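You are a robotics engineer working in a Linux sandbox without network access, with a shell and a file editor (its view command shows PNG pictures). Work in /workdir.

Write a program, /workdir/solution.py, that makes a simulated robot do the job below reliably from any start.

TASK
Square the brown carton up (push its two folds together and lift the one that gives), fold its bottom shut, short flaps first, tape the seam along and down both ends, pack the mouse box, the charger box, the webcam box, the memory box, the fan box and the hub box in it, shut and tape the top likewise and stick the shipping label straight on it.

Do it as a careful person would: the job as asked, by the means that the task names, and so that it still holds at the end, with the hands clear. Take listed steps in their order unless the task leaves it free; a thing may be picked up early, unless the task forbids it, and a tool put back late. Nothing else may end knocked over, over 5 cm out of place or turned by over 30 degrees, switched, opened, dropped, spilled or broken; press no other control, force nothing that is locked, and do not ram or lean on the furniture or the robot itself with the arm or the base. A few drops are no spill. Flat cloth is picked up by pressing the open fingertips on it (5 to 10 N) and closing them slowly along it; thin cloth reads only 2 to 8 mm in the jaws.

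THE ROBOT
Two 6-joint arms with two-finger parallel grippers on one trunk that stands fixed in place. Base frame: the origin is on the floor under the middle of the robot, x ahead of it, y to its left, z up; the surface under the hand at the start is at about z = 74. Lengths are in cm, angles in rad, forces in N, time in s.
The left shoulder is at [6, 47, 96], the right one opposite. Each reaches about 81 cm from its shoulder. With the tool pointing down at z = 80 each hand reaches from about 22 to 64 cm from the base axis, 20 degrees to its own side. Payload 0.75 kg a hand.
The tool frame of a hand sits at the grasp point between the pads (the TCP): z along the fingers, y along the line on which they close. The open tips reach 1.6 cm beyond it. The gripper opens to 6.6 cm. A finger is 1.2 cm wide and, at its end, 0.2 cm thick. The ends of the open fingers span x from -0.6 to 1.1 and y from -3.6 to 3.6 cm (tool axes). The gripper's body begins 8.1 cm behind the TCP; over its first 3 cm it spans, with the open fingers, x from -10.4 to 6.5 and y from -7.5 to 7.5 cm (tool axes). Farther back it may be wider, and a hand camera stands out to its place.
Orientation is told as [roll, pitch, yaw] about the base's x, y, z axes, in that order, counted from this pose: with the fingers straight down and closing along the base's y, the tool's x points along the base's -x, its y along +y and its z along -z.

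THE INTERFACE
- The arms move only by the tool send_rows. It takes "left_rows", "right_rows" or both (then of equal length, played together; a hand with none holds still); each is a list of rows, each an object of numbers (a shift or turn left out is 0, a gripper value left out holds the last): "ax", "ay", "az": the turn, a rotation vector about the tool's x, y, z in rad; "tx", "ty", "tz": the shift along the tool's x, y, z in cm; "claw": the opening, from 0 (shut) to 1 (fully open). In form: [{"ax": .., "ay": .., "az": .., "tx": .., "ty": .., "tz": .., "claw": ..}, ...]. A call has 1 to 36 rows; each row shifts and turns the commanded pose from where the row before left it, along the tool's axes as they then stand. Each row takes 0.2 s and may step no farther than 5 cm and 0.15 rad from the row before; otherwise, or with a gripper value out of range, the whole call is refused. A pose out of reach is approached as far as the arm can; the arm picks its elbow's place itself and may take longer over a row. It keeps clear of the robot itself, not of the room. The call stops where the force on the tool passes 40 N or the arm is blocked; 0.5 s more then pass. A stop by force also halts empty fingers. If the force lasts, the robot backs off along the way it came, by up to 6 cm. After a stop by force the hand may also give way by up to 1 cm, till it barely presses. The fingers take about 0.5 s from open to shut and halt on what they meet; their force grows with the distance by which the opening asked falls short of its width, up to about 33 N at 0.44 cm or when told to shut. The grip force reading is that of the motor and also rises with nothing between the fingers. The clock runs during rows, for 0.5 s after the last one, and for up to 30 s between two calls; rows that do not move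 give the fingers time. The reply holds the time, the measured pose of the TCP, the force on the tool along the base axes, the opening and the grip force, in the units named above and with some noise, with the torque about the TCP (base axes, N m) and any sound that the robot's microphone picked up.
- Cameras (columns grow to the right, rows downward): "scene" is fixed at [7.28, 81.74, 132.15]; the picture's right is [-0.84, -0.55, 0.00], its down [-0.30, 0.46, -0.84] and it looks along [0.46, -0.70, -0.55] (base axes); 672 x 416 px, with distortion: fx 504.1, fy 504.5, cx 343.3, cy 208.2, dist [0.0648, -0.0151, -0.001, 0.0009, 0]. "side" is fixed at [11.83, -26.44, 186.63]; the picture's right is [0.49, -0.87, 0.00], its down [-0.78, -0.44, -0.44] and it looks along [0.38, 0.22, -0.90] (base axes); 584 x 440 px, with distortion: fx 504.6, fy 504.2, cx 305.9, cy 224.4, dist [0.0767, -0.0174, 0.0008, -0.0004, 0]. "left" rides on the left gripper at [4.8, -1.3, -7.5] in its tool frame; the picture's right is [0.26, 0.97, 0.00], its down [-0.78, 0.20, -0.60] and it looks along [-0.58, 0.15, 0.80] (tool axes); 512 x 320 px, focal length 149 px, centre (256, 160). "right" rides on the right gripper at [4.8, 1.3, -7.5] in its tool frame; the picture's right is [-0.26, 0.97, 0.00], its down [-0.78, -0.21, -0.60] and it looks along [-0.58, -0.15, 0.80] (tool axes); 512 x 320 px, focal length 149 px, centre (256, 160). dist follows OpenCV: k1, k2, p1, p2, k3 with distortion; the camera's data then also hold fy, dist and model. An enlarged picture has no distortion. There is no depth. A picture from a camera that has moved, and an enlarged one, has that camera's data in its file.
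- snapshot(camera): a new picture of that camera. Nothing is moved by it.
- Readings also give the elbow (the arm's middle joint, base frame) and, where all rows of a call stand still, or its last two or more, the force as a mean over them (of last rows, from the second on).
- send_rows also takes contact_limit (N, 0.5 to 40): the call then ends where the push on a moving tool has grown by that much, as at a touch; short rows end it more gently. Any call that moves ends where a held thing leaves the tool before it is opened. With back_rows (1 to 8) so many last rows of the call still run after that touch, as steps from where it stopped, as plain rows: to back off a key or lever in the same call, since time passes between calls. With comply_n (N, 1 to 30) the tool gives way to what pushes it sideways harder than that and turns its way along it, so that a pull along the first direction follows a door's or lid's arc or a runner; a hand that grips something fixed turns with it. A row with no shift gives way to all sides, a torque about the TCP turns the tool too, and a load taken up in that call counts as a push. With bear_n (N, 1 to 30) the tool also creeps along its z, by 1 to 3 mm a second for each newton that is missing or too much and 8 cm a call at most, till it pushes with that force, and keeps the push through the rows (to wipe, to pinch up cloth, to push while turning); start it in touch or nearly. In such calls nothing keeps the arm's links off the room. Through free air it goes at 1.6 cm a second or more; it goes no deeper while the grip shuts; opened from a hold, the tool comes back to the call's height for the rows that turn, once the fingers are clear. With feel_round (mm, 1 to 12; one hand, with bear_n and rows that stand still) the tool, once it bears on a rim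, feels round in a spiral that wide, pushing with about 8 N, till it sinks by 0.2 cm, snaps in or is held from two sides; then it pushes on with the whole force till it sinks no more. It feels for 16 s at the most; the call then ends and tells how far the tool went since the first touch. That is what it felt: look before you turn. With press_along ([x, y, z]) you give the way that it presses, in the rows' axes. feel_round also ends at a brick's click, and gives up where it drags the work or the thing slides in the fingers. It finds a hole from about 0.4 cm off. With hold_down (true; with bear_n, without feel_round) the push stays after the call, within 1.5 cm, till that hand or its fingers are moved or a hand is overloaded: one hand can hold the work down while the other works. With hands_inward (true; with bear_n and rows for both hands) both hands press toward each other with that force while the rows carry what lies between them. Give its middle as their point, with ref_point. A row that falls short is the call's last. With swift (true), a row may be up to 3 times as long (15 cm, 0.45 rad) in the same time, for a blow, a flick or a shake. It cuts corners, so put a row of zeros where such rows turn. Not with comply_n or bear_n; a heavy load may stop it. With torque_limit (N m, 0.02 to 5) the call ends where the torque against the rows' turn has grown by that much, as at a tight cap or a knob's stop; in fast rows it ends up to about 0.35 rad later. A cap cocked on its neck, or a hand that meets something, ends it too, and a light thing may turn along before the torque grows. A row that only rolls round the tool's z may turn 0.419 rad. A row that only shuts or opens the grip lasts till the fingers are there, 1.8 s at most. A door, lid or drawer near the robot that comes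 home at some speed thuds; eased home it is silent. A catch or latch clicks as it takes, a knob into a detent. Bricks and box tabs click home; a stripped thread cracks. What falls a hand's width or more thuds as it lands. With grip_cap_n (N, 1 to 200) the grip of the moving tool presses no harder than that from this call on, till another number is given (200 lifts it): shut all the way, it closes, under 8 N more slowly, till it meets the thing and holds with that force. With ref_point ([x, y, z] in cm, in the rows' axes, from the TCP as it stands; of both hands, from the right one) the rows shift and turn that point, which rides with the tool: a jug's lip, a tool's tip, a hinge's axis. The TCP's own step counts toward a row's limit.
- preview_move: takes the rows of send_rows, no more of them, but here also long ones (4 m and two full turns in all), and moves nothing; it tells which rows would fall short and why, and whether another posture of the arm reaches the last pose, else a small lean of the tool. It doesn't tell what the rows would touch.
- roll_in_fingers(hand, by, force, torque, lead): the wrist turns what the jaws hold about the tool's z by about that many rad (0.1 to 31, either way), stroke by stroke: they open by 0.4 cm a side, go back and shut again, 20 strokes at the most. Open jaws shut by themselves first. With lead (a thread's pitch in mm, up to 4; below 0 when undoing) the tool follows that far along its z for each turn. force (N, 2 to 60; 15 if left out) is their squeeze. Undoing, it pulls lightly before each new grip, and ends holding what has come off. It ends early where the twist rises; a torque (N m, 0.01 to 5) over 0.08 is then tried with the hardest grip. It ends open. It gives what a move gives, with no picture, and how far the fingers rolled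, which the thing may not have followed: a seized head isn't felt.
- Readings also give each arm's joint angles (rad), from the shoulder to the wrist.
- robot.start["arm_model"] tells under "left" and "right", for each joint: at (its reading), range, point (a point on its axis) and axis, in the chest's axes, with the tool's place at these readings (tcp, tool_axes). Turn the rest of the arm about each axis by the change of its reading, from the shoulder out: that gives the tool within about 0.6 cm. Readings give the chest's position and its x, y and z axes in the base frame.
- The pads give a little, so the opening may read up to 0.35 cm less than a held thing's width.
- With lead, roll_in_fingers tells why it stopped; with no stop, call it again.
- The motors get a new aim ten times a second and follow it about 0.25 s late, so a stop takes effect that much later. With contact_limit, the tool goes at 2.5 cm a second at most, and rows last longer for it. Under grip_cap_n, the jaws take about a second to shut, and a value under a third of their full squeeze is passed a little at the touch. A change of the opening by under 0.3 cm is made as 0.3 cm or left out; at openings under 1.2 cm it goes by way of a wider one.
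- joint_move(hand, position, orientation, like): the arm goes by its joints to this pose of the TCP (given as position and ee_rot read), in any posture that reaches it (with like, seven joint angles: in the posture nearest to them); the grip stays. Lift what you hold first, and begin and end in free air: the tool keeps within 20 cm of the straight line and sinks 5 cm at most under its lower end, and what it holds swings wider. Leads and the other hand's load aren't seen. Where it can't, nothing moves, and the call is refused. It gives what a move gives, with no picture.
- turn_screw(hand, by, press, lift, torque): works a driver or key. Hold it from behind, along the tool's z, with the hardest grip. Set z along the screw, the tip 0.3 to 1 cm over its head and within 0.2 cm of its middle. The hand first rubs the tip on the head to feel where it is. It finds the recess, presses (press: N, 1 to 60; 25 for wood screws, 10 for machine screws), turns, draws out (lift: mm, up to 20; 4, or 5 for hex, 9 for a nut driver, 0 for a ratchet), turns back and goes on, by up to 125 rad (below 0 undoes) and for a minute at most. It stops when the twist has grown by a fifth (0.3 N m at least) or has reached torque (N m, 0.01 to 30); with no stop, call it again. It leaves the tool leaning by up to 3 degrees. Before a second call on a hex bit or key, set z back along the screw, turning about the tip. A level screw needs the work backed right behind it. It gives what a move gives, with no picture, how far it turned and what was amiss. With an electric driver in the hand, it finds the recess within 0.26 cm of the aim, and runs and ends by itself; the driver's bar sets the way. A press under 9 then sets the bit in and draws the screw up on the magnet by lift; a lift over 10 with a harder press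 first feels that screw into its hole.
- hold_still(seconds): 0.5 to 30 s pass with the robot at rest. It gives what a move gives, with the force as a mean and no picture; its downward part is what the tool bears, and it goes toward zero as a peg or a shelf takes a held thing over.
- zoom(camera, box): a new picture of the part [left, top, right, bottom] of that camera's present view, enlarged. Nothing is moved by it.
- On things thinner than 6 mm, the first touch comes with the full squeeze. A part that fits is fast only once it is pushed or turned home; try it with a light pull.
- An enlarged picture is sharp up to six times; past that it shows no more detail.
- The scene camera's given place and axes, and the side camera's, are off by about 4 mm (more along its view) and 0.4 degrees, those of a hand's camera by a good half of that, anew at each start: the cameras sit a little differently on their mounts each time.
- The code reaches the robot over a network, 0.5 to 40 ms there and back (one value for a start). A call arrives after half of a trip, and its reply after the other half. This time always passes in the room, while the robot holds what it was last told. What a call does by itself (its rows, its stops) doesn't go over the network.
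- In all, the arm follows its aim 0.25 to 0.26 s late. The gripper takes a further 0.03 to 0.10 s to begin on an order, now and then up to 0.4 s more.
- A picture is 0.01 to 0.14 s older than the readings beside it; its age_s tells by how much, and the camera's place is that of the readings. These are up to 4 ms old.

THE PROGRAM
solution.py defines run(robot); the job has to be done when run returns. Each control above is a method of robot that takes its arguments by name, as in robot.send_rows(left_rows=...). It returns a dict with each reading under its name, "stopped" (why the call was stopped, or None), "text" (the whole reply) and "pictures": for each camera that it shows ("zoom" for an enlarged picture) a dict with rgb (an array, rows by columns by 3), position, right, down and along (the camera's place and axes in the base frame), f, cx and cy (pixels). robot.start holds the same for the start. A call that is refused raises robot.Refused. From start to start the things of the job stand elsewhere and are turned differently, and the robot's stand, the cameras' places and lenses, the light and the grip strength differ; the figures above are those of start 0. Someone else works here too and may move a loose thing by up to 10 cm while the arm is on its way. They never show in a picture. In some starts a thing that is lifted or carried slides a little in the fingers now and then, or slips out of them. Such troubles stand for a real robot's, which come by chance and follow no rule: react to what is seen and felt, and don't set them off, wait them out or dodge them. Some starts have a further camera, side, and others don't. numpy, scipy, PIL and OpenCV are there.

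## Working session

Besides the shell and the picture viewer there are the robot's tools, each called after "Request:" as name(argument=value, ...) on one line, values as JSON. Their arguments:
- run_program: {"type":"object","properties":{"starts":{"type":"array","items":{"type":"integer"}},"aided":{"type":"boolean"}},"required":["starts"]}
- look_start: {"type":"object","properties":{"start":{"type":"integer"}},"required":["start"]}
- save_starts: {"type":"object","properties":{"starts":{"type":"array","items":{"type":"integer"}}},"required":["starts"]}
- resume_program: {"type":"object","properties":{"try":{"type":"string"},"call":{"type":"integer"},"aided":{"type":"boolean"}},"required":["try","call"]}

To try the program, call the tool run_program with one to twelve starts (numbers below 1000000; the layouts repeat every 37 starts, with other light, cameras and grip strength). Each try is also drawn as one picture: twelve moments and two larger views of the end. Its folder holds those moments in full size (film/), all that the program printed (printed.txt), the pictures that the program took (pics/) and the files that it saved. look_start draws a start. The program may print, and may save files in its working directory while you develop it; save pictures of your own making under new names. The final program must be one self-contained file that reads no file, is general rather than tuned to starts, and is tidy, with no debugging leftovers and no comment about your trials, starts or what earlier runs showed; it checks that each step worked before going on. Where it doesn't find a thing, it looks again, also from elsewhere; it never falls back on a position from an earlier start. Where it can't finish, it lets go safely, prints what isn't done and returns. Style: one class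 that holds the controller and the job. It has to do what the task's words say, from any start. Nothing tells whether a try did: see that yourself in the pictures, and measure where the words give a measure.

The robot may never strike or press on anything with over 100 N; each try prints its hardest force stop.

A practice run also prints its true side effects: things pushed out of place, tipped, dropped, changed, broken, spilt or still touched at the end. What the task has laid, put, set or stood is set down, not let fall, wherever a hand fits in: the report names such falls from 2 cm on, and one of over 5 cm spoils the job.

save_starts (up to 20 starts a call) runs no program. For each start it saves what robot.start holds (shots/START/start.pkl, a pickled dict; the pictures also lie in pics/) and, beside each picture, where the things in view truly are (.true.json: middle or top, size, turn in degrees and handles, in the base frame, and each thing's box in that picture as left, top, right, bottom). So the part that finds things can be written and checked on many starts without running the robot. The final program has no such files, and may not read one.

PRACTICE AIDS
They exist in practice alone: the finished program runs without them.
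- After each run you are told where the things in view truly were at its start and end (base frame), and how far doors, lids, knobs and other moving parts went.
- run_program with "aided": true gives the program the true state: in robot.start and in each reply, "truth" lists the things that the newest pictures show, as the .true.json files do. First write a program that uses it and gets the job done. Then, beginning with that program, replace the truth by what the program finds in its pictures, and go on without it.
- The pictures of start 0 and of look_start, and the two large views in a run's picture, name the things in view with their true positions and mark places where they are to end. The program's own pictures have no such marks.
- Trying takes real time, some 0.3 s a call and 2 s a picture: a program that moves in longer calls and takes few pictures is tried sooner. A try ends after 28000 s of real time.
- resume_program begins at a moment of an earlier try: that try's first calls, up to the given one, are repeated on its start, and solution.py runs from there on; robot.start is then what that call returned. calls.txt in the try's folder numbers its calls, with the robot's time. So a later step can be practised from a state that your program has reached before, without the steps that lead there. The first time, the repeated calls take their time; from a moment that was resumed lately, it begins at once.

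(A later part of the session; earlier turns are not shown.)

Request:
run_program(starts=[512,513,514,515,516,517,518,519,520,521,522,523])

```text
start 512: the program ran to its end; ended at 1271 s after 892 calls; force stops 0; side effects: none; picture: runs/147_start512/film.png
truly, at the start (base frame, cm): brown carton middle [38.7, 2.1, 74.2], turned -83.0 degrees; mouse box middle [32.7, 25.1, 75.9], turned 75.0 degrees; brown carton inside top [34.3, 1.5, 82.3], turned -83.0 degrees; charger box middle [37.8, 40.5, 75.7], turned 50.0 degrees; webcam box middle [59.0, 5.0, 76.3], turned 77.0 degrees; memory box middle [54.7, 32.7, 75.0], turned 18.0 degrees; fan box middle [43.7, 26.1, 75.2], turned -59.0 degrees; hub box middle [68.9, 28.3, 75.2], turned 31.0 degrees; shipping label middle [47.4, -51.8, 81.5], turned -118.0 degrees; brown carton back bottom flap middle [31.6, -14.9, 75.1], turned to 0.0 degrees (shut 90.0, open 0.0); brown carton back wall middle [40.7, -13.8, 75.1], turned to 178.0 degrees (shut 90.0, open 0.0); brown carton front bottom flap middle [29.6, 1.0, 74.2], turned to 0.0 degrees (shut 90.0, open 0.0); brown carton left bottom flap middle [29.6, 4.0, 74.8], turned to 0.0 degrees (shut 90.0, open 0.0); brown carton left wall middle [38.3, 5.1, 74.8], turned to 2.0 degrees (shut 90.0, open 0.0); brown carton right bottom flap middle [32.4, -17.8, 74.5], turned to -0.0 degrees (shut 90.0, open 0.0); brown carton right wall middle [41.1, -16.8, 74.5], turned to 2.0 degrees (shut 90.0, open 0.0)
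truly, at the end (base frame, cm): brown carton middle [37.2, -13.0, 79.2], turned 180.0 degrees; mouse box middle [37.0, -7.9, 76.2], turned 180.0 degrees; brown carton inside top [37.2, -4.8, 74.8], turned 180.0 degrees; charger box middle [37.5, -7.5, 79.8], turned 180.0 degrees; webcam box middle [37.3, 0.4, 77.0], turned -91.0 degrees; memory box middle [30.7, -6.2, 75.7], turned 179.0 degrees; fan box middle [44.1, -8.8, 75.9], turned 91.0 degrees; hub box middle [42.7, -1.6, 75.9], turned 177.0 degrees; shipping label middle [37.5, -8.8, 84.5], turned -90.0 degrees; label feeder middle [49.7, -53.0, 77.7], turned -118.0 degrees; red tape gun middle [45.0, -33.8, 76.9], turned -4.0 degrees
truly, parts that move: brown carton back bottom flap turns from 90 (shut) to 0 (open) degrees: 0 at the start, -2.9 to 90.3 on the way, 90 at the end; brown carton back wall turns from 90 (shut) to 0 (open) degrees: 178 at the start, 45 to 178 on the way, 89.7 at the end; brown carton front bottom flap turns from 90 (shut) to 0 (open) degrees: 0 at the start, -1.1 to 90.3 on the way, 90 at the end; brown carton left bottom flap turns from 90 (shut) to 0 (open) degrees: 0 at the start, 0 to 142 on the way, 89.7 at the end; brown carton left wall turns from 90 (shut) to 0 (open) degrees: 2 at the start, 2 to 99.9 on the way, 90.3 at the end; brown carton right bottom flap turns from 90 (shut) to 0 (open) degrees: -0 at the start, -0 to 141.7 on the way, 89.7 at the end; brown carton right wall turns from 90 (shut) to 0 (open) degrees: 2 at the start, 2 to 135 on the way, 90.3 at the end; brown carton left top flap turns from 90 (shut) to 0 (open) degrees: 0 at the start, 0 to 141.4 on the way, 89.9 at the end

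start 513: the program ran to its end; ended at 1257 s after 862 calls; force stops 0; side effects: none; picture: runs/147_start513/film.png
truly, at the start (base frame, cm): mouse box middle [39.2, 36.4, 75.9], turned -58.0 degrees; brown carton inside top [43.5, 13.0, 82.3], turned -90.0 degrees; charger box middle [69.1, 36.7, 75.7], turned 52.0 degrees; webcam box middle [66.1, 10.4, 76.3], turned -180.0 degrees; memory box middle [58.6, 48.7, 75.0], turned -139.0 degrees; fan box middle [50.9, 37.2, 75.2], turned 28.0 degrees; hub box middle [72.0, 44.9, 75.2], turned 85.0 degrees; shipping label middle [58.5, -37.5, 81.5], turned -90.0 degrees; brown carton back bottom flap middle [38.9, -3.0, 75.1], turned to 0.0 degrees (shut 90.0, open 0.0); brown carton right bottom flap middle [39.3, -6.0, 74.5], turned to -0.0 degrees (shut 90.0, open 0.0); brown carton back wall middle [48.0, -3.0, 75.1], turned to 178.0 degrees (shut 90.0, open 0.0); brown carton right wall middle [48.0, -6.0, 74.5], turned to 2.0 degrees (shut 90.0, open 0.0); brown carton front bottom flap middle [38.9, 13.0, 74.2], turned to 0.0 degrees (shut 90.0, open 0.0); brown carton left bottom flap middle [39.3, 16.0, 74.8], turned to 0.0 degrees (shut 90.0, open 0.0); brown carton left wall middle [48.0, 16.0, 74.8], turned to 2.0 degrees (shut 90.0, open 0.0); red tape gun middle [49.9, -22.4, 76.9], turned 0.0 degrees
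truly, at the end (base frame, cm): brown carton middle [38.5, -13.1, 79.2], turned -179.0 degrees; mouse box middle [38.5, -8.0, 76.2], turned 0.0 degrees; brown carton inside top [38.4, -5.0, 74.8], turned -179.0 degrees; charger box middle [38.5, -7.4, 79.8], turned -180.0 degrees; webcam box middle [38.9, 0.4, 77.0], turned 89.0 degrees; memory box middle [32.4, -6.5, 75.7], turned -1.0 degrees; fan box middle [45.4, -8.8, 75.9], turned 179.0 degrees; hub box middle [44.8, -1.6, 75.9], turned 1.0 degrees; shipping label middle [39.2, -9.0, 84.5], turned -89.0 degrees
truly, parts that move: brown carton back bottom flap turns from 90 (shut) to 0 (open) degrees: 0 at the start, -3 to 90.3 on the way, 90 at the end; brown carton right bottom flap turns from 90 (shut) to 0 (open) degrees: -0 at the start, -0 to 142.1 on the way, 89.7 at the end; brown carton back wall turns from 90 (shut) to 0 (open) degrees: 178 at the start, 45 to 178 on the way, 88.7 at the end; brown carton right wall turns from 90 (shut) to 0 (open) degrees: 2 at the start, 2 to 135 on the way, 91.3 at the end; brown carton front bottom flap turns from 90 (shut) to 0 (open) degrees: 0 at the start, -1.3 to 90.3 on the way, 90 at the end; brown carton left bottom flap turns from 90 (shut) to 0 (open) degrees: 0 at the start, 0 to 142.8 on the way, 89.7 at the end; brown carton left wall turns from 90 (shut) to 0 (open) degrees: 2 at the start, 2 to 99.7 on the way, 91.3 at the end; brown carton left top flap turns from 90 (shut) to 0 (open) degrees: 0 at the start, 0 to 144.7 on the way, 89.9 at the end

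start 514: the program ran to its end; ended at 1016 s after 518 calls; force stops 1, the hardest at 40 N; side effects: none; picture: runs/147_start514/film.png
truly, at the start (base frame, cm): brown carton middle [43.0, 3.0, 74.2], turned -90.0 degrees; mouse box middle [32.8, 34.7, 75.9], turned -63.0 degrees; brown carton inside top [38.5, 3.0, 82.3], turned -90.0 degrees; charger box middle [46.7, 23.9, 75.7], turned -116.0 degrees; webcam box middle [62.1, 9.5, 76.3], turned -88.0 degrees; memory box middle [59.5, 31.5, 75.0], turned -46.0 degrees; fan box middle [53.1, 41.4, 75.2], turned 65.0 degrees; hub box middle [57.2, 20.2, 75.2], turned 110.0 degrees; shipping label middle [53.5, -47.5, 81.5], turned -90.0 degrees; brown carton back bottom flap middle [33.9, -13.0, 75.1], turned to 0.0 degrees (shut 90.0, open 0.0); brown carton front bottom flap middle [33.9, 3.0, 74.2], turned to 0.0 degrees (shut 90.0, open 0.0); brown carton left bottom flap middle [34.3, 6.0, 74.8], turned to 0.0 degrees (shut 90.0, open 0.0); brown carton right bottom flap middle [34.3, -16.0, 74.5], turned to -0.0 degrees (shut 90.0, open 0.0); brown carton back wall middle [43.0, -13.0, 75.1], turned to 178.0 degrees (shut 90.0, open 0.0); brown carton left wall middle [43.0, 6.0, 74.8], turned to 2.0 degrees (shut 90.0, open 0.0); brown carton back top flap middle [52.1, -13.0, 75.1], turned to 0.0 degrees (shut 90.0, open 0.0)
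truly, at the end (base frame, cm): brown carton middle [38.0, 2.6, 87.1], turned -92.0 degrees; mouse box middle [32.8, 34.7, 75.9], turned -63.0 degrees; brown carton inside top [46.1, 2.3, 91.6], turned -92.0 degrees; charger box middle [47.5, 52.6, 75.7], turned 0.0 degrees; webcam box middle [38.4, 54.1, 76.3], turned 31.0 degrees; memory box middle [59.5, 31.5, 75.0], turned -46.0 degrees; fan box middle [53.1, 41.4, 75.2], turned 65.0 degrees; hub box middle [56.5, 54.3, 75.2], turned 91.0 degrees; shipping label middle [53.5, -47.5, 81.5], turned -90.0 degrees; label feeder middle [56.1, -47.5, 77.7], turned -90.0 degrees; red tape gun middle [44.9, -32.5, 76.9], turned 0.0 degrees
truly, parts that move: brown carton back bottom flap turns from 90 (shut) to 0 (open) degrees: 0 at the start, -29.5 to 0.7 on the way, -7.7 at the end; brown carton front bottom flap turns from 90 (shut) to 0 (open) degrees: 0 at the start, -1.5 to 0.3 on the way, 0.1 at the end; brown carton left bottom flap turns from 90 (shut) to 0 (open) degrees: 0 at the start, 0 to 2.6 on the way, 1.2 at the end; brown carton right bottom flap turns from 90 (shut) to 0 (open) degrees: -0 at the start, -0 to -0 on the way, 0 at the end; brown carton back wall turns from 90 (shut) to 0 (open) degrees: 178 at the start, 45 to 178 on the way, 97.8 at the end; brown carton left wall turns from 90 (shut) to 0 (open) degrees: 2 at the start, 2 to 92.4 on the way, 82.2 at the end; brown carton back top flap turns from 90 (shut) to 0 (open) degrees: 0 at the start, 0 to 1.1 on the way, 1.1 at the end; brown carton left top flap turns from 90 (shut) to 0 (open) degrees: 0 at the start, 0 to 0 on the way, 0 at the end
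Trouble: a pose is out of reach
Trouble: a pose is out of reach
Trouble: there is no room for the fingers at the hub box
Trouble: the arm stopped short (stopped in row 5 (right hand): the force on the tool passed its limit at 40 N (the readings are from after the stop); the commanded pose is now the measured one)
Trouble: the carton is not to be seen
Trouble: the carton is not to be seen
Trouble: the carton is not to be seen
Trouble: the carton is not to be seen
Trouble: the carton is not to be seen
Trouble: the carton is not to be seen
Not done: stand it up; fold the short bottom flaps; shut and tape the bottom; turn the carton over; spread its long flaps; pack the hub box; pack the fan box; pack the memory box; pack the webcam box; pack the mouse box; pack the charger box; fold the short top flaps; push the carton to the tape gun; shut and tape the top; peel the label off; lay it on the carton; press it down; take the hands away

start 515: the program ran to its end; ended at 1262 s after 881 calls; force stops 0; side effects: none; picture: runs/147_start515/film.png
truly, at the start (base frame, cm): brown carton middle [43.0, 13.0, 74.2], turned -90.0 degrees; mouse box middle [45.8, 31.6, 75.9], turned 117.0 degrees; brown carton inside top [38.5, 13.0, 82.3], turned -90.0 degrees; charger box middle [64.3, 48.5, 75.7], turned 137.0 degrees; webcam box middle [57.3, 34.5, 76.3], turned -94.0 degrees; memory box middle [34.5, 37.6, 75.0], turned 113.0 degrees; fan box middle [66.4, 32.4, 75.2], turned -76.0 degrees; hub box middle [52.4, 48.4, 75.2], turned -117.0 degrees; shipping label middle [53.5, -37.5, 81.5], turned -90.0 degrees; brown carton back bottom flap middle [33.9, -3.0, 75.1], turned to 0.0 degrees (shut 90.0, open 0.0); brown carton right bottom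 flap middle [34.3, -6.0, 74.5], turned to -0.0 degrees (shut 90.0, open 0.0); brown carton back wall middle [43.0, -3.0, 75.1], turned to 178.0 degrees (shut 90.0, open 0.0); brown carton front bottom flap middle [33.9, 13.0, 74.2], turned to 0.0 degrees (shut 90.0, open 0.0); brown carton right wall middle [43.0, -6.0, 74.5], turned to 2.0 degrees (shut 90.0, open 0.0); brown carton left bottom flap middle [34.3, 16.0, 74.8], turned to 0.0 degrees (shut 90.0, open 0.0); brown carton left wall middle [43.0, 16.0, 74.8], turned to 2.0 degrees (shut 90.0, open 0.0)
truly, at the end (base frame, cm): brown carton middle [38.0, -13.7, 79.2], turned 179.0 degrees; mouse box middle [37.9, -8.5, 76.4], turned 179.0 degrees; charger box middle [38.2, -8.1, 80.0], turned 180.0 degrees; webcam box middle [38.3, -0.1, 77.0], turned 88.0 degrees; memory box middle [31.5, -6.9, 75.7], turned 180.0 degrees; fan box middle [44.9, -9.4, 75.9], turned 178.0 degrees; hub box middle [44.0, -2.2, 75.9], turned -2.0 degrees; shipping label middle [38.5, -9.5, 84.5], turned -91.0 degrees; label feeder middle [56.1, -37.5, 77.7], turned -90.0 degrees
truly, parts that move: brown carton back bottom flap turns from 90 (shut) to 0 (open) degrees: 0 at the start, -2.4 to 90.3 on the way, 90 at the end; brown carton right bottom flap turns from 90 (shut) to 0 (open) degrees: -0 at the start, -0 to 142.4 on the way, 89.7 at the end; brown carton back wall turns from 90 (shut) to 0 (open) degrees: 178 at the start, 45 to 178 on the way, 90.2 at the end; brown carton front bottom flap turns from 90 (shut) to 0 (open) degrees: 0 at the start, -1 to 90.3 on the way, 90 at the end; brown carton right wall turns from 90 (shut) to 0 (open) degrees: 2 at the start, 2 to 135 on the way, 89.8 at the end; brown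 carton left bottom flap turns from 90 (shut) to 0 (open) degrees: 0 at the start, 0 to 142.9 on the way, 89.7 at the end; brown carton left wall turns from 90 (shut) to 0 (open) degrees: 2 at the start, 2 to 97.1 on the way, 89.8 at the end; brown carton left top flap turns from 90 (shut) to 0 (open) degrees: 0 at the start, 0 to 145.7 on the way, 89.9 at the end
Trouble: the arm stopped short (stopped in row 3 (left hand): the held thing left the tool; the commanded pose is now the measured one)

start 516: the program ran to its end; ended at 1293 s after 897 calls; force stops 0; side effects: none; picture: runs/147_start516/film.png
truly, at the start (base frame, cm): brown carton middle [37.7, 14.5, 74.2], turned -68.0 degrees; mouse box middle [32.7, 34.0, 75.9], turned 49.0 degrees; brown carton inside top [33.6, 12.8, 82.3], turned -68.0 degrees; charger box middle [34.7, 50.3, 75.7], turned -103.0 degrees; webcam box middle [56.1, 37.3, 76.3], turned 147.0 degrees; memory box middle [46.4, 42.2, 75.0], turned 18.0 degrees; fan box middle [61.0, 11.8, 75.2], turned 82.0 degrees; hub box middle [67.7, 37.1, 75.2], turned 104.0 degrees; shipping label middle [54.6, -40.7, 81.5], turned -92.0 degrees; brown carton left wall middle [36.6, 17.3, 74.8], turned to 2.0 degrees (shut 90.0, open 0.0); brown carton left top flap middle [44.7, 20.6, 74.8], turned to 0.0 degrees (shut 90.0, open 0.0); brown carton back bottom flap middle [35.3, -3.7, 75.1], turned to 0.0 degrees (shut 90.0, open 0.0); brown carton front top flap middle [46.2, 18.0, 74.2], turned to 0.0 degrees (shut 90.0, open 0.0); brown carton left bottom flap middle [28.5, 14.0, 74.8], turned to 0.0 degrees (shut 90.0, open 0.0); brown carton right bottom flap middle [36.8, -6.4, 74.5], turned to -0.0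 degrees (shut 90.0, open 0.0); brown carton front bottom flap middle [29.2, 11.1, 74.2], turned to 0.0 degrees (shut 90.0, open 0.0)
truly, at the end (base frame, cm): brown carton middle [37.1, -13.0, 79.2], turned 179.0 degrees; mouse box middle [37.4, -7.8, 76.2], turned 178.0 degrees; brown carton inside top [37.3, -4.9, 74.8], turned 179.0 degrees; charger box middle [37.2, -7.7, 79.8], turned -2.0 degrees; webcam box middle [37.9, 0.5, 77.0], turned -93.0 degrees; memory box middle [31.1, -6.2, 75.7], turned 179.0 degrees; fan box middle [44.1, -8.9, 75.9], turned -179.0 degrees; hub box middle [43.6, -1.6, 75.9], turned 177.0 degrees; shipping label middle [37.4, -8.8, 84.5], turned -91.0 degrees; label feeder middle [57.2, -40.8, 77.7], turned -92.0 degrees
truly, parts that move: brown carton left wall turns from 90 (shut) to 0 (open) degrees: 2 at the start, 2 to 98.8 on the way, 91.2 at the end; brown carton left top flap turns from 90 (shut) to 0 (open) degrees: 0 at the start, 0 to 146.1 on the way, 89.9 at the end; brown carton back bottom flap turns from 90 (shut) to 0 (open) degrees: 0 at the start, -3.2 to 90.3 on the way, 90 at the end; brown carton front top flap turns from 90 (shut) to 0 (open) degrees: 0 at the start, -152 to 90.3 on the way, 90.2 at the end; brown carton left bottom flap turns from 90 (shut) to 0 (open) degrees: 0 at the start, 0 to 143.2 on the way, 89.7 at the end; brown carton right bottom flap turns from 90 (shut) to 0 (open) degrees: -0 at the start, -0 to 142.3 on the way, 89.7 at the end; brown carton front bottom flap turns from 90 (shut) to 0 (open) degrees: 0 at the start, -0.7 to 90.3 on the way, 90 at the end; brown carton back wall turns from 90 (shut) to 0 (open) degrees: 178 at the start, 45 to 178 on the way, 88.8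 at the end
Trouble: a pose is out of reach

start 517: the program ran to its end; ended at 1277 s after 869 calls; force stops 0; side effects: none; picture: runs/147_start517/film.png
truly, at the start (base frame, cm): mouse box middle [36.1, 22.0, 75.9], turned 35.0 degrees; brown carton inside top [44.2, 1.6, 82.3], turned -83.0 degrees; charger box middle [46.6, 42.5, 75.7], turned -170.0 degrees; webcam box middle [56.9, 41.5, 76.3], turned -153.0 degrees; memory box middle [34.6, 38.0, 75.0], turned -79.0 degrees; fan box middle [66.8, 27.6, 75.2], turned 159.0 degrees; hub box middle [50.4, 22.1, 75.2], turned 138.0 degrees; shipping label middle [67.2, -38.8, 81.5], turned -88.0 degrees; brown carton front bottom flap middle [39.5, 1.1, 74.2], turned to 0.0 degrees (shut 90.0, open 0.0); brown carton left bottom flap middle [39.5, 4.1, 74.8], turned to 0.0 degrees (shut 90.0, open 0.0); brown carton back bottom flap middle [41.5, -14.8, 75.1], turned to 0.0 degrees (shut 90.0, open 0.0); brown carton right bottom flap middle [42.3, -17.7, 74.5], turned to -0.0 degrees (shut 90.0, open 0.0); brown carton left wall middle [48.2, 5.2, 74.8], turned to 2.0 degrees (shut 90.0, open 0.0); brown carton back wall middle [50.6, -13.7, 75.1], turned to 178.0 degrees (shut 90.0, open 0.0); brown carton left top flap middle [56.9, 6.3, 74.8], turned to 0.0 degrees (shut 90.0, open 0.0); brown carton front top flap middle [57.6, 3.4, 74.2], turned to 0.0 degrees (shut 90.0, open 0.0)
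truly, at the end (base frame, cm): brown carton middle [37.1, -13.3, 79.2], turned 179.0 degrees; mouse box middle [37.3, -8.0, 76.2], turned 179.0 degrees; brown carton inside top [37.3, -5.1, 74.8], turned 179.0 degrees; charger box middle [37.5, -8.0, 79.8], turned -2.0 degrees; webcam box middle [37.9, 0.2, 77.0], turned 86.0 degrees; memory box middle [31.0, -6.7, 75.7], turned -3.0 degrees; fan box middle [44.0, -9.4, 75.9], turned -94.0 degrees; hub box middle [43.2, -1.9, 75.9], turned 176.0 degrees; shipping label middle [37.8, -9.2, 84.5], turned -92.0 degrees; red tape gun middle [44.8, -37.3, 76.9], turned -18.0 degrees
truly, parts that move: brown carton front bottom flap turns from 90 (shut) to 0 (open) degrees: 0 at the start, -1 to 90.3 on the way, 90 at the end; brown carton left bottom flap turns from 90 (shut) to 0 (open) degrees: 0 at the start, 0 to 142.3 on the way, 89.7 at the end; brown carton back bottom flap turns from 90 (shut) to 0 (open) degrees: 0 at the start, -2.5 to 90.3 on the way, 90 at the end; brown carton right bottom flap turns from 90 (shut) to 0 (open) degrees: -0 at the start, -0 to 142.7 on the way, 89.7 at the end; brown carton left wall turns from 90 (shut) to 0 (open) degrees: 2 at the start, 2 to 98.1 on the way, 90.7 at the end; brown carton back wall turns from 90 (shut) to 0 (open) degrees: 178 at the start, 45 to 178 on the way, 89.3 at the end; brown carton left top flap turns from 90 (shut) to 0 (open) degrees: 0 at the start, 0 to 146.1 on the way, 89.9 at the end; brown carton front top flap turns from 90 (shut) to 0 (open) degrees: 0 at the start, -152.6 to 90.3 on the way, 90.2 at the end

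start 518: the program ran to its end; ended at 1557 s after 1082 calls; force stops 0; side effects: none; picture: runs/147_start518/film.png
truly, at the start (base frame, cm): brown carton middle [39.1, 2.4, 74.2], turned -73.0 degrees; mouse box middle [54.9, 21.6, 75.9], turned -101.0 degrees; brown carton inside top [34.8, 1.1, 82.3], turned -73.0 degrees; charger box middle [32.4, 23.2, 75.7], turned 78.0 degrees; webcam box middle [65.2, -10.1, 76.3], turned -109.0 degrees; memory box middle [42.1, 21.8, 75.0], turned -161.0 degrees; fan box middle [36.3, 41.8, 75.2], turned 177.0 degrees; hub box middle [66.7, 40.3, 75.2], turned -7.0 degrees; shipping label middle [47.0, -50.6, 81.5], turned -83.0 degrees; brown carton front bottom flap middle [30.4, -0.2, 74.2], turned to 0.0 degrees (shut 90.0, open 0.0); brown carton left bottom flap middle [29.9, 2.8, 74.8], turned to 0.0 degrees (shut 90.0, open 0.0); brown carton back bottom flap middle [35.1, -15.5, 75.1], turned to 0.0 degrees (shut 90.0, open 0.0); brown carton left wall middle [38.2, 5.3, 74.8], turned to 2.0 degrees (shut 90.0, open 0.0); brown carton back wall middle [43.8, -12.8, 75.1], turned to 178.0 degrees (shut 90.0, open 0.0); brown carton left top flap middle [46.6, 7.9, 74.8], turned to 0.0 degrees (shut 90.0, open 0.0); brown carton front top flap middle [47.8, 5.1, 74.2], turned to 0.0 degrees (shut 90.0, open 0.0)
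truly, at the end (base frame, cm): brown carton middle [36.5, -13.0, 79.2], turned 179.0 degrees; mouse box middle [36.8, -7.7, 76.2], turned -2.0 degrees; brown carton inside top [36.6, -4.8, 74.8], turned 179.0 degrees; charger box middle [36.8, -7.3, 79.8], turned 179.0 degrees; webcam box middle [37.6, 0.4, 76.8], turned -94.0 degrees; memory box middle [30.8, -6.2, 75.7], turned -2.0 degrees; fan box middle [43.7, -9.1, 75.9], turned -95.0 degrees; hub box middle [43.0, -2.0, 75.9], turned -5.0 degrees; shipping label middle [37.3, -8.3, 84.5], turned -89.0 degrees; label feeder middle [49.6, -50.3, 77.7], turned -83.0 degrees; red tape gun middle [44.2, -30.5, 76.9], turned 0.0 degrees
truly, parts that move: brown carton front bottom flap turns from 90 (shut) to 0 (open) degrees: 0 at the start, -1.1 to 90.3 on the way, 90 at the end; brown carton left bottom flap turns from 90 (shut) to 0 (open) degrees: 0 at the start, 0 to 142.2 on the way, 89.7 at the end; brown carton back bottom flap turns from 90 (shut) to 0 (open) degrees: 0 at the start, -3.3 to 90.3 on the way, 90 at the end; brown carton left wall turns from 90 (shut) to 0 (open) degrees: 2 at the start, 2 to 100 on the way, 92.2 at the end; brown carton back wall turns from 90 (shut) to 0 (open) degrees: 178 at the start, 45 to 178 on the way, 87.8 at the end; brown carton left top flap turns from 90 (shut) to 0 (open) degrees: 0 at the start, 0 to 146.1 on the way, 89.9 at the end; brown carton front top flap turns from 90 (shut) to 0 (open) degrees: 0 at the start, -154.8 to 90.3 on the way, 90.2 at the end; brown carton back top flap turns from 90 (shut) to 0 (open) degrees: 0 at the start, -149.6 to 90.3 on the way, 90.2 at the end
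Trouble: the tape does not run all along the seam and down both ends

start 519: the program ran to its end; ended at 1264 s after 876 calls; force stops 0; side effects: none; picture: runs/147_start519/film.png
truly, at the start (base frame, cm): brown carton middle [38.3, 0.1, 74.2], turned -60.0 degrees; mouse box middle [47.7, 19.9, 75.9], turned -99.0 degrees; brown carton inside top [34.4, -2.1, 82.3], turned -60.0 degrees; charger box middle [48.5, 30.9, 75.7], turned -175.0 degrees; webcam box middle [62.9, 34.0, 76.3], turned 23.0 degrees; memory box middle [32.7, 25.1, 75.0], turned -41.0 degrees; fan box middle [37.7, 43.3, 75.2], turned -104.0 degrees; hub box middle [58.2, 22.9, 75.2], turned 21.0 degrees; shipping label middle [49.6, -48.4, 81.5], turned -85.0 degrees; brown carton left bottom flap middle [29.2, -1.6, 74.8], turned to 0.0 degrees (shut 90.0, open 0.0); brown carton front bottom flap middle [30.3, -4.4, 74.2], turned to 0.0 degrees (shut 90.0, open 0.0); brown carton left wall middle [36.8, 2.8, 74.8], turned to 2.0 degrees (shut 90.0, open 0.0); brown carton back bottom flap middle [38.2, -18.3, 75.1], turned to 0.0 degrees (shut 90.0, open 0.0); brown carton back wall middle [46.2, -13.8, 75.1], turned to 178.0 degrees (shut 90.0, open 0.0); brown carton left top flap middle [44.4, 7.1, 74.8], turned to 0.0 degrees (shut 90.0, open 0.0); brown carton front top flap middle [46.2, 4.7, 74.2], turned to 0.0 degrees (shut 90.0, open 0.0)
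truly, at the end (base frame, cm): brown carton middle [37.2, -13.4, 79.2], turned 179.0 degrees; mouse box middle [37.2, -8.3, 76.2], turned 0.0 degrees; brown carton inside top [37.3, -5.2, 74.8], turned 179.0 degrees; charger box middle [37.2, -7.7, 79.8], turned 0.0 degrees; webcam box middle [37.7, 0.1, 77.0], turned 88.0 degrees; memory box middle [31.0, -6.7, 75.7], turned 1.0 degrees; fan box middle [44.2, -9.2, 75.9], turned 0.0 degrees; hub box middle [43.1, -1.9, 75.9], turned 176.0 degrees; shipping label middle [37.5, -9.0, 84.5], turned -91.0 degrees; label feeder middle [52.2, -48.2, 77.7], turned -85.0 degrees
truly, parts that move: brown carton left bottom flap turns from 90 (shut) to 0 (open) degrees: 0 at the start, 0 to 141.9 on the way, 89.7 at the end; brown carton front bottom flap turns from 90 (shut) to 0 (open) degrees: 0 at the start, -1 to 90.3 on the way, 90 at the end; brown carton left wall turns from 90 (shut) to 0 (open) degrees: 2 at the start, 2 to 100.1 on the way, 90.1 at the end; brown carton back bottom flap turns from 90 (shut) to 0 (open) degrees: 0 at the start, -2.5 to 90.3 on the way, 90 at the end; brown carton back wall turns from 90 (shut) to 0 (open) degrees: 178 at the start, 45 to 178 on the way, 89.9 at the end; brown carton left top flap turns from 90 (shut) to 0 (open) degrees: 0 at the start, 0 to 143.4 on the way, 89.9 at the end; brown carton front top flap turns from 90 (shut) to 0 (open) degrees: 0 at the start, -152.8 to 90.3 on the way, 90.2 at the end; brown carton back top flap turns from 90 (shut) to 0 (open) degrees: 0 at the start, -151.3 to 90.3 on the way, 90.2 at the end

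start 520: the program ran to its end; ended at 1371 s after 936 calls; force stops 0; side effects: none; picture: runs/147_start520/film.png
truly, at the start (base frame, cm): brown carton middle [42.0, 12.6, 74.2], turned -89.0 degrees; mouse box middle [36.5, 30.5, 75.9], turned -1.0 degrees; brown carton inside top [37.5, 12.5, 82.3], turned -89.0 degrees; charger box middle [41.9, 40.3, 75.7], turned -80.0 degrees; webcam box middle [49.4, 29.5, 76.3], turned -32.0 degrees; memory box middle [69.6, 39.2, 75.0], turned 28.0 degrees; fan box middle [56.1, 42.7, 75.2], turned -35.0 degrees; hub box middle [61.8, 15.4, 75.2], turned 8.0 degrees; shipping label middle [57.3, -41.5, 81.5], turned -74.0 degrees; brown carton back bottom flap middle [33.1, -3.5, 75.1], turned to 0.0 degrees (shut 90.0, open 0.0); brown carton back wall middle [42.2, -3.4, 75.1], turned to 178.0 degrees (shut 90.0, open 0.0); brown carton front bottom flap middle [32.9, 12.4, 74.2], turned to 0.0 degrees (shut 90.0, open 0.0); brown carton left bottom flap middle [33.2, 15.5, 74.8], turned to 0.0 degrees (shut 90.0, open 0.0); brown carton left wall middle [41.9, 15.6, 74.8], turned to 2.0 degrees (shut 90.0, open 0.0); brown carton back top flap middle [51.4, -3.3, 75.1], turned to 0.0 degrees (shut 90.0, open 0.0); brown carton left top flap middle [50.7, 15.7, 74.8], turned to 0.0 degrees (shut 90.0, open 0.0)
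truly, at the end (base frame, cm): brown carton middle [37.6, -12.0, 79.2], turned 180.0 degrees; mouse box middle [37.5, -6.9, 76.2], turned 180.0 degrees; charger box middle [37.5, -6.4, 79.8], turned 0.0 degrees; webcam box middle [38.1, 1.6, 77.0], turned 90.0 degrees; memory box middle [31.1, -5.2, 75.7], turned 179.0 degrees; fan box middle [44.6, -7.7, 75.9], turned 2.0 degrees; hub box middle [43.5, -0.8, 75.9], turned 176.0 degrees; shipping label middle [37.9, -7.8, 84.5], turned -90.0 degrees; label feeder middle [59.8, -40.8, 77.7], turned -74.0 degrees
truly, parts that move: brown carton back bottom flap turns from 90 (shut) to 0 (open) degrees: 0 at the start, -2.5 to 90.3 on the way, 90 at the end; brown carton back wall turns from 90 (shut) to 0 (open) degrees: 178 at the start, 45 to 178 on the way, 89.8 at the end; brown carton front bottom flap turns from 90 (shut) to 0 (open) degrees: 0 at the start, -1 to 90.3 on the way, 90 at the end; brown carton left bottom flap turns from 90 (shut) to 0 (open) degrees: 0 at the start, 0 to 143 on the way, 89.7 at the end; brown carton left wall turns from 90 (shut) to 0 (open) degrees: 2 at the start, 2 to 98 on the way, 90.2 at the end; brown carton back top flap turns from 90 (shut) to 0 (open) degrees: 0 at the start, -154.4 to 90.3 on the way, 90.2 at the end; brown carton left top flap turns from 90 (shut) to 0 (open) degrees: 0 at the start, 0 to 146.1 on the way, 89.9 at the end; brown carton front top flap turns from 90 (shut) to 0 (open) degrees: 0 at the start, -149.9 to 90.3 on the way, 90.2 at the end
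Trouble: neither fold gives

start 521: the program ran to its end; ended at 1233 s after 833 calls; force stops 0; side effects: none; picture: runs/147_start521/film.png
truly, at the start (base frame, cm): brown carton middle [42.5, 5.9, 74.2], turned -77.0 degrees; mouse box middle [42.3, 24.4, 75.9], turned 79.0 degrees; brown carton inside top [38.2, 4.9, 82.3], turned -77.0 degrees; charger box middle [55.9, 46.9, 75.7], turned 85.0 degrees; webcam box middle [59.0, 33.5, 76.3], turned 60.0 degrees; memory box middle [46.5, 37.8, 75.0], turned -180.0 degrees; fan box middle [57.6, 20.2, 75.2], turned -49.0 degrees; hub box middle [35.9, 35.6, 75.2], turned -171.0 degrees; shipping label middle [61.4, -43.8, 81.5], turned -104.0 degrees; brown carton back bottom flap middle [37.2, -11.8, 75.1], turned to 0.0 degrees (shut 90.0, open 0.0); brown carton front bottom flap middle [33.6, 3.8, 74.2], turned to 0.0 degrees (shut 90.0, open 0.0); brown carton left bottom flap middle [33.3, 6.9, 74.8], turned to 0.0 degrees (shut 90.0, open 0.0); brown carton right bottom flap middle [38.3, -14.6, 74.5], turned to -0.0 degrees (shut 90.0, open 0.0); brown carton back wall middle [46.1, -9.7, 75.1], turned to 178.0 degrees (shut 90.0, open 0.0); brown carton left wall middle [41.9, 8.8, 74.8], turned to 2.0 degrees (shut 90.0, open 0.0); brown carton right wall middle [46.8, -12.7, 74.5], turned to 2.0 degrees (shut 90.0, open 0.0)
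truly, at the end (base frame, cm): brown carton middle [37.3, -13.6, 79.2], turned 179.0 degrees; mouse box middle [37.4, -8.5, 76.2], turned 179.0 degrees; brown carton inside top [37.4, -5.4, 74.8], turned 179.0 degrees; charger box middle [37.5, -8.1, 79.8], turned -2.0 degrees; webcam box middle [38.0, -0.1, 77.0], turned -92.0 degrees; memory box middle [31.3, -6.9, 75.7], turned -2.0 degrees; fan box middle [44.4, -9.7, 75.9], turned 0.0 degrees; hub box middle [43.7, -2.3, 75.9], turned -5.0 degrees; shipping label middle [37.8, -9.5, 84.5], turned -90.0 degrees
truly, parts that move: brown carton back bottom flap turns from 90 (shut) to 0 (open) degrees: 0 at the start, -2.6 to 90.3 on the way, 90 at the end; brown carton front bottom flap turns from 90 (shut) to 0 (open) degrees: 0 at the start, -1.5 to 90.3 on the way, 90 at the end; brown carton left bottom flap turns from 90 (shut) to 0 (open) degrees: 0 at the start, 0 to 141.9 on the way, 89.7 at the end; brown carton right bottom flap turns from 90 (shut) to 0 (open) degrees: -0 at the start, -0 to 142.2 on the way, 89.7 at the end; brown carton back wall turns from 90 (shut) to 0 (open) degrees: 178 at the start, 45 to 178 on the way, 89.1 at the end; brown carton left wall turns from 90 (shut) to 0 (open) degrees: 2 at the start, 2 to 98.1 on the way, 90.9 at the end; brown carton right wall turns from 90 (shut) to 0 (open) degrees: 2 at the start, 2 to 135 on the way, 90.9 at the end; brown carton left top flap turns from 90 (shut) to 0 (open) degrees: 0 at the start, 0 to 145.3 on the way, 89.9 at the end

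start 522: the program ran to its end; ended at 1280 s after 913 calls; force stops 0; side effects: none; picture: runs/147_start522/film.png
truly, at the start (base frame, cm): mouse box middle [33.2, 18.3, 75.9], turned -71.0 degrees; brown carton inside top [40.0, 1.3, 82.3], turned -91.0 degrees; charger box middle [42.4, 34.0, 75.7], turned -69.0 degrees; webcam box middle [63.4, 16.1, 76.3], turned -46.0 degrees; memory box middle [45.3, 21.4, 75.0], turned 156.0 degrees; fan box middle [65.4, -11.1, 75.2], turned 79.0 degrees; hub box middle [55.2, 27.7, 75.2], turned -3.0 degrees; shipping label middle [64.2, -56.7, 81.5], turned -97.0 degrees; brown carton back bottom flap middle [35.2, -14.6, 75.1], turned to 0.0 degrees (shut 90.0, open 0.0); brown carton right bottom flap middle [35.5, -17.6, 74.5], turned to -0.0 degrees (shut 90.0, open 0.0); brown carton back wall middle [44.3, -14.7, 75.1], turned to 178.0 degrees (shut 90.0, open 0.0); brown carton left bottom flap middle [35.8, 4.4, 74.8], turned to 0.0 degrees (shut 90.0, open 0.0); brown carton right wall middle [44.3, -17.7, 74.5], turned to 2.0 degrees (shut 90.0, open 0.0); brown carton front bottom flap middle [35.3, 1.4, 74.2], turned to 0.0 degrees (shut 90.0, open 0.0); brown carton left wall middle [44.5, 4.3, 74.8], turned to 2.0 degrees (shut 90.0, open 0.0); brown carton back top flap middle [53.4, -14.8, 75.1], turned to 0.0 degrees (shut 90.0, open 0.0)
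truly, at the end (base frame, cm): brown carton middle [37.4, -13.6, 79.2], turned 178.0 degrees; mouse box middle [37.4, -8.6, 76.2], turned -2.0 degrees; brown carton inside top [37.6, -5.4, 74.8], turned 178.0 degrees; charger box middle [37.9, -8.1, 79.8], turned -2.0 degrees; webcam box middle [38.3, -0.2, 77.0], turned 86.0 degrees; memory box middle [31.2, -6.8, 75.7], turned 178.0 degrees; fan box middle [44.3, -9.9, 75.9], turned -4.0 degrees; hub box middle [43.7, -2.6, 75.9], turned 173.0 degrees; shipping label middle [37.8, -9.2, 84.5], turned -89.0 degrees; red tape gun middle [42.7, -42.5, 76.9], turned -3.0 degrees
truly, parts that move: brown carton back bottom flap turns from 90 (shut) to 0 (open) degrees: 0 at the start, -2.6 to 90.3 on the way, 90 at the end; brown carton right bottom flap turns from 90 (shut) to 0 (open) degrees: -0 at the start, -0 to 141.3 on the way, 89.7 at the end; brown carton back wall turns from 90 (shut) to 0 (open) degrees: 178 at the start, 45 to 178 on the way, 88.7 at the end; brown carton left bottom flap turns from 90 (shut) to 0 (open) degrees: 0 at the start, 0 to 141.5 on the way, 89.7 at the end; brown carton right wall turns from 90 (shut) to 0 (open) degrees: 2 at the start, 2 to 135 on the way, 91.3 at the end; brown carton front bottom flap turns from 90 (shut) to 0 (open) degrees: 0 at the start, -1.2 to 90.3 on the way, 90 at the end; brown carton left wall turns from 90 (shut) to 0 (open) degrees: 2 at the start, 2 to 98.8 on the way, 91.3 at the end; brown carton back top flap turns from 90 (shut) to 0 (open) degrees: 0 at the start, -152 to 90.3 on the way, 90.2 at the end

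start 523: the program ran to its end; ended at 1269 s after 868 calls; force stops 0; side effects: none; picture: runs/147_start523/film.png
truly, at the start (base frame, cm): mouse box middle [34.0, 18.5, 75.9], turned 46.0 degrees; brown carton inside top [37.3, -4.2, 82.3], turned -82.0 degrees; charger box middle [35.3, 33.2, 75.7], turned -143.0 degrees; webcam box middle [60.9, 9.8, 76.3], turned 8.0 degrees; memory box middle [54.3, 34.9, 75.0], turned -154.0 degrees; fan box middle [51.9, 13.5, 75.2], turned -48.0 degrees; hub box middle [69.4, 30.0, 75.2], turned 24.0 degrees; shipping label middle [48.9, -55.9, 81.5], turned -86.0 degrees; brown carton front bottom flap middle [32.7, -4.9, 74.2], turned to 0.0 degrees (shut 90.0, open 0.0); brown carton left bottom flap middle [32.6, -1.8, 74.8], turned to 0.0 degrees (shut 90.0, open 0.0); brown carton back bottom flap middle [34.9, -20.7, 75.1], turned to 0.0 degrees (shut 90.0, open 0.0); brown carton left wall middle [41.3, -0.6, 74.8], turned to 2.0 degrees (shut 90.0, open 0.0); brown carton back wall middle [43.9, -19.4, 75.1], turned to 178.0 degrees (shut 90.0, open 0.0); brown carton right bottom flap middle [35.7, -23.6, 74.5], turned to -0.0 degrees (shut 90.0, open 0.0); brown carton right wall middle [44.4, -22.4, 74.5], turned to 2.0 degrees (shut 90.0, open 0.0); brown carton left top flap middle [49.9, 0.6, 74.8], turned to 0.0 degrees (shut 90.0, open 0.0)
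truly, at the end (base frame, cm): brown carton middle [37.6, -13.9, 79.2], turned 179.0 degrees; mouse box middle [37.8, -8.9, 76.2], turned 179.0 degrees; brown carton inside top [37.7, -5.7, 74.8], turned 179.0 degrees; charger box middle [37.7, -8.2, 79.8], turned -1.0 degrees; webcam box middle [38.2, -0.4, 76.8], turned -92.0 degrees; memory box middle [31.5, -7.5, 75.7], turned -4.0 degrees; fan box middle [44.8, -9.8, 75.9], turned -1.0 degrees; hub box middle [43.7, -2.8, 75.9], turned 174.0 degrees; shipping label middle [38.0, -9.7, 84.5], turned -89.0 degrees; label feeder middle [51.4, -55.8, 77.7], turned -86.0 degrees; red tape gun middle [49.7, -39.8, 76.9], turned 4.0 degrees
truly, parts that move: brown carton front bottom flap turns from 90 (shut) to 0 (open) degrees: 0 at the start, -0.9 to 90.3 on the way, 90 at the end; brown carton left bottom flap turns from 90 (shut) to 0 (open) degrees: 0 at the start, 0 to 141.7 on the way, 89.7 at the end; brown carton back bottom flap turns from 90 (shut) to 0 (open) degrees: 0 at the start, -2.6 to 90.3 on the way, 90 at the end; brown carton left wall turns from 90 (shut) to 0 (open) degrees: 2 at the start, 2 to 97.5 on the way, 90.6 at the end; brown carton back wall turns from 90 (shut) to 0 (open) degrees: 178 at the start, 45 to 178 on the way, 89.4 at the end; brown carton right bottom flap turns from 90 (shut) to 0 (open) degrees: -0 at the start, -0 to 141.2 on the way, 89.7 at the end; brown carton right wall turns from 90 (shut) to 0 (open) degrees: 2 at the start, 2 to 135 on the way, 90.6 at the end; brown carton left top flap turns from 90 (shut) to 0 (open) degrees: 0 at the start, 0 to 146 on the way, 89.9 at the end
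```

```bash
cd /workdir
W=140 H=100 python3 ver.py 147 512 513 515 516 517 518 519 520 521 522 523; for s in 514 516 518 520; do awk '{printf "%s", (substr($4,1,1)=="s"?".":substr($4,1,1))} NR%100==0{printf "\n"}' runs/147_start$s/calls.txt; echo; echo; done
```

```text
518 sets [3, 3, 3]
jj..zzzzzzhz.hz.hz.hz.hz.hz.j.hz.j.hz.hz.hz.hz.hz.hz.j.hz.j..zzz....zzz.......zz.zzz....zzz.........
...zzz.zzz...zzz............zzz.zzz.zzz........zz.zzz.zzz.zzz.........zz.zzz.zzz............zzz..zzz
z....zzzz..zzzz......h..zzzz.j.zzz....h..zzz.j..zzz.............j.jzzzzzzzzzzhz.hz..hz.hz.hz.hz..hz.
hz........zzzzzzzzzzhz.hz..hz.hz.hz.hz..hz.hz........zzzzzzzzzzhz.hz..hz.hz.hz.hz..hz.hz........zzzz
zzzzzzhz.hz..hz.hz.hz.hz..hz.hz........zzzzzzzzzzhz.hz..hz.hz.hz.hz..hz.hz........zzzzzzzzzzhz.hz..h
z.hz.hz.hz..hz.hz.

jj..zzzzzzhz.hz.hz.hz.hz.hz.j.hz.j.hz.hz.hz.hz.hz.hz.j.hz.j..zzz....zzz............zzz.zzz..zzz.....
.......zzz.zzz.zzz............zzz.zzz....zzzzzz..........zz.zzz..zzz............zzz..zzzz....zzzz..z
zzz........h..zzzz.j.zzz....h..zzz.j..zzz........zzz.zzz..........h.zzz....zzz..........h.zzz.....zz
z..zzzz..zzzz....zzzz.zzz.zzz...zzz..zzzzz.....zzz...zzz....zz............zzz...zzz....zzz....zzzzz.
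.z.z..z..zz..zzzz................zzzz..zzzz...h.zzzz..zzz.zzz....zzz.zzz.................zzz..zzz..z
zz....zzz.zzz.................zzz..zzz..zzz....zzz.zzz...................zzz..zzz.zzz....zzz.zzz....
..............zzz....zzz..zzz..zzz....zzz.zzz...................zzz...zzz....zzz.....zzz.zzz........
.........zzz...zzzz.....h.zzzz...zzz....zzz..zzzz....zzzz....zzzz.zzz....zzz...zzz..zzzzz.....zzz...
zzz....zz...........zzz...zzz....zzz....zzzzz..z.z.z.zz.zzz........zzzz...........zzz.....zz.z.zz

jj..zzzzzzhz.hz.hz.hz.hz.hz.j.hz.j.hz.hz.hz.hz.hz.hz.j.hz.j..zzz.zzz............zzz.zzz....zzz......
......zzz.zzz...zzz.............zzz.zzz.zzz............zzz..zzz.zzz.............zzz..zzz...zzz......
........zzz..zzzz....zzzz..zzzz.......h..zzzz.j.zzz.....h..zzz.j..zzz.........zzz.zzz.......h.zzz...
.zzz.......h.zzz.....zzz..zzzz..zzzz....zzzz.zzz.zzz...zzz..zzzzz........zzz...zzz....zz...........z
zz...zzz...zzz...zzz....zzz...zzzzz..z.z..z..zz.......zz..zzzz.....zzzz.....zzz....zzz...zzz..zzzzz.
......zzz...zzz...zzz...zzz....zz............zzz...zzz....zzz....zzzzz..z.z..z..zz..zzzz............
....zzzz..zzzz.....h.zzzz..zzz...zzz....zzz.zzz...................zzz..zzz..zzz....zzz.zzz..........
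......zzz..zzz..zzz....zzz.zzz...................zzz..zzz....zzzzzz.zzz.zzz....zzz.zzz..............
.zzz....zzz..zzz.zzz....zzz.zzz...................zzz..zzz.zzz....zzz.zzz.................zzz...zzzz
.....h.zzzz...zzz....zzz..zzzz......zzzz....zzzz.zzz..zzz...zzz..zzzzz........zzz...zzz....zz.......
.....zzz...zzz....zzz....zzzzz..z.z.z.zz.zzz.......zzzz............zzz.....zz.z.zz

jj..zzzzzzhz.hz.hz.hz.hz.hz.j.hz.j.hz.hz.hz.hz.hz.hz.j.hz.j..zzz..zzz............zzz.zzz.zzz........
....zzz.zzz....zzz.............zzz.zzz..zzz............zzz..zzzz....zzzz..zzzz........h..zzzzzzzz...
.....zz..zzzz........h..zzzz.j.zzz.....h..zzz.j..zzz..........zzz.zzz...........h.zzz....zzz........
.....h.zzz.....zzz..zzzz...zzzz....zzzz.zzz..zzz...zzz..zzzzz.........zzz...zzz....zz............zzz
...zzz...zzz....zzz....zzzzz..z.z..z..zz..zzzz................zzzz..zzzz.....h.zzzz..zzz..zzz....zzz
.zzz..................zzz..zzz..zzz....zzz.zzz................zzz...zzz.zzz.....zzz.zzz.............
....zzz..zzz....zzz....zzz.zzz..................zzz....zzz..zzz..zzz.....zzz.zzz...................z
zz..zzz...zzz....zzz.zzz.................zzz...zzzz.....h.zzzz...zzz.....zzz..zzzz......zzzz....zzzz
.zzz..zzz...zzz..zzzzz.........zzz...zzz....zz............zzz...zzz....zzz....zzzzz..z.z.z.zz.zzz...
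......zzzz...........zzz.....zz.z.zz
```

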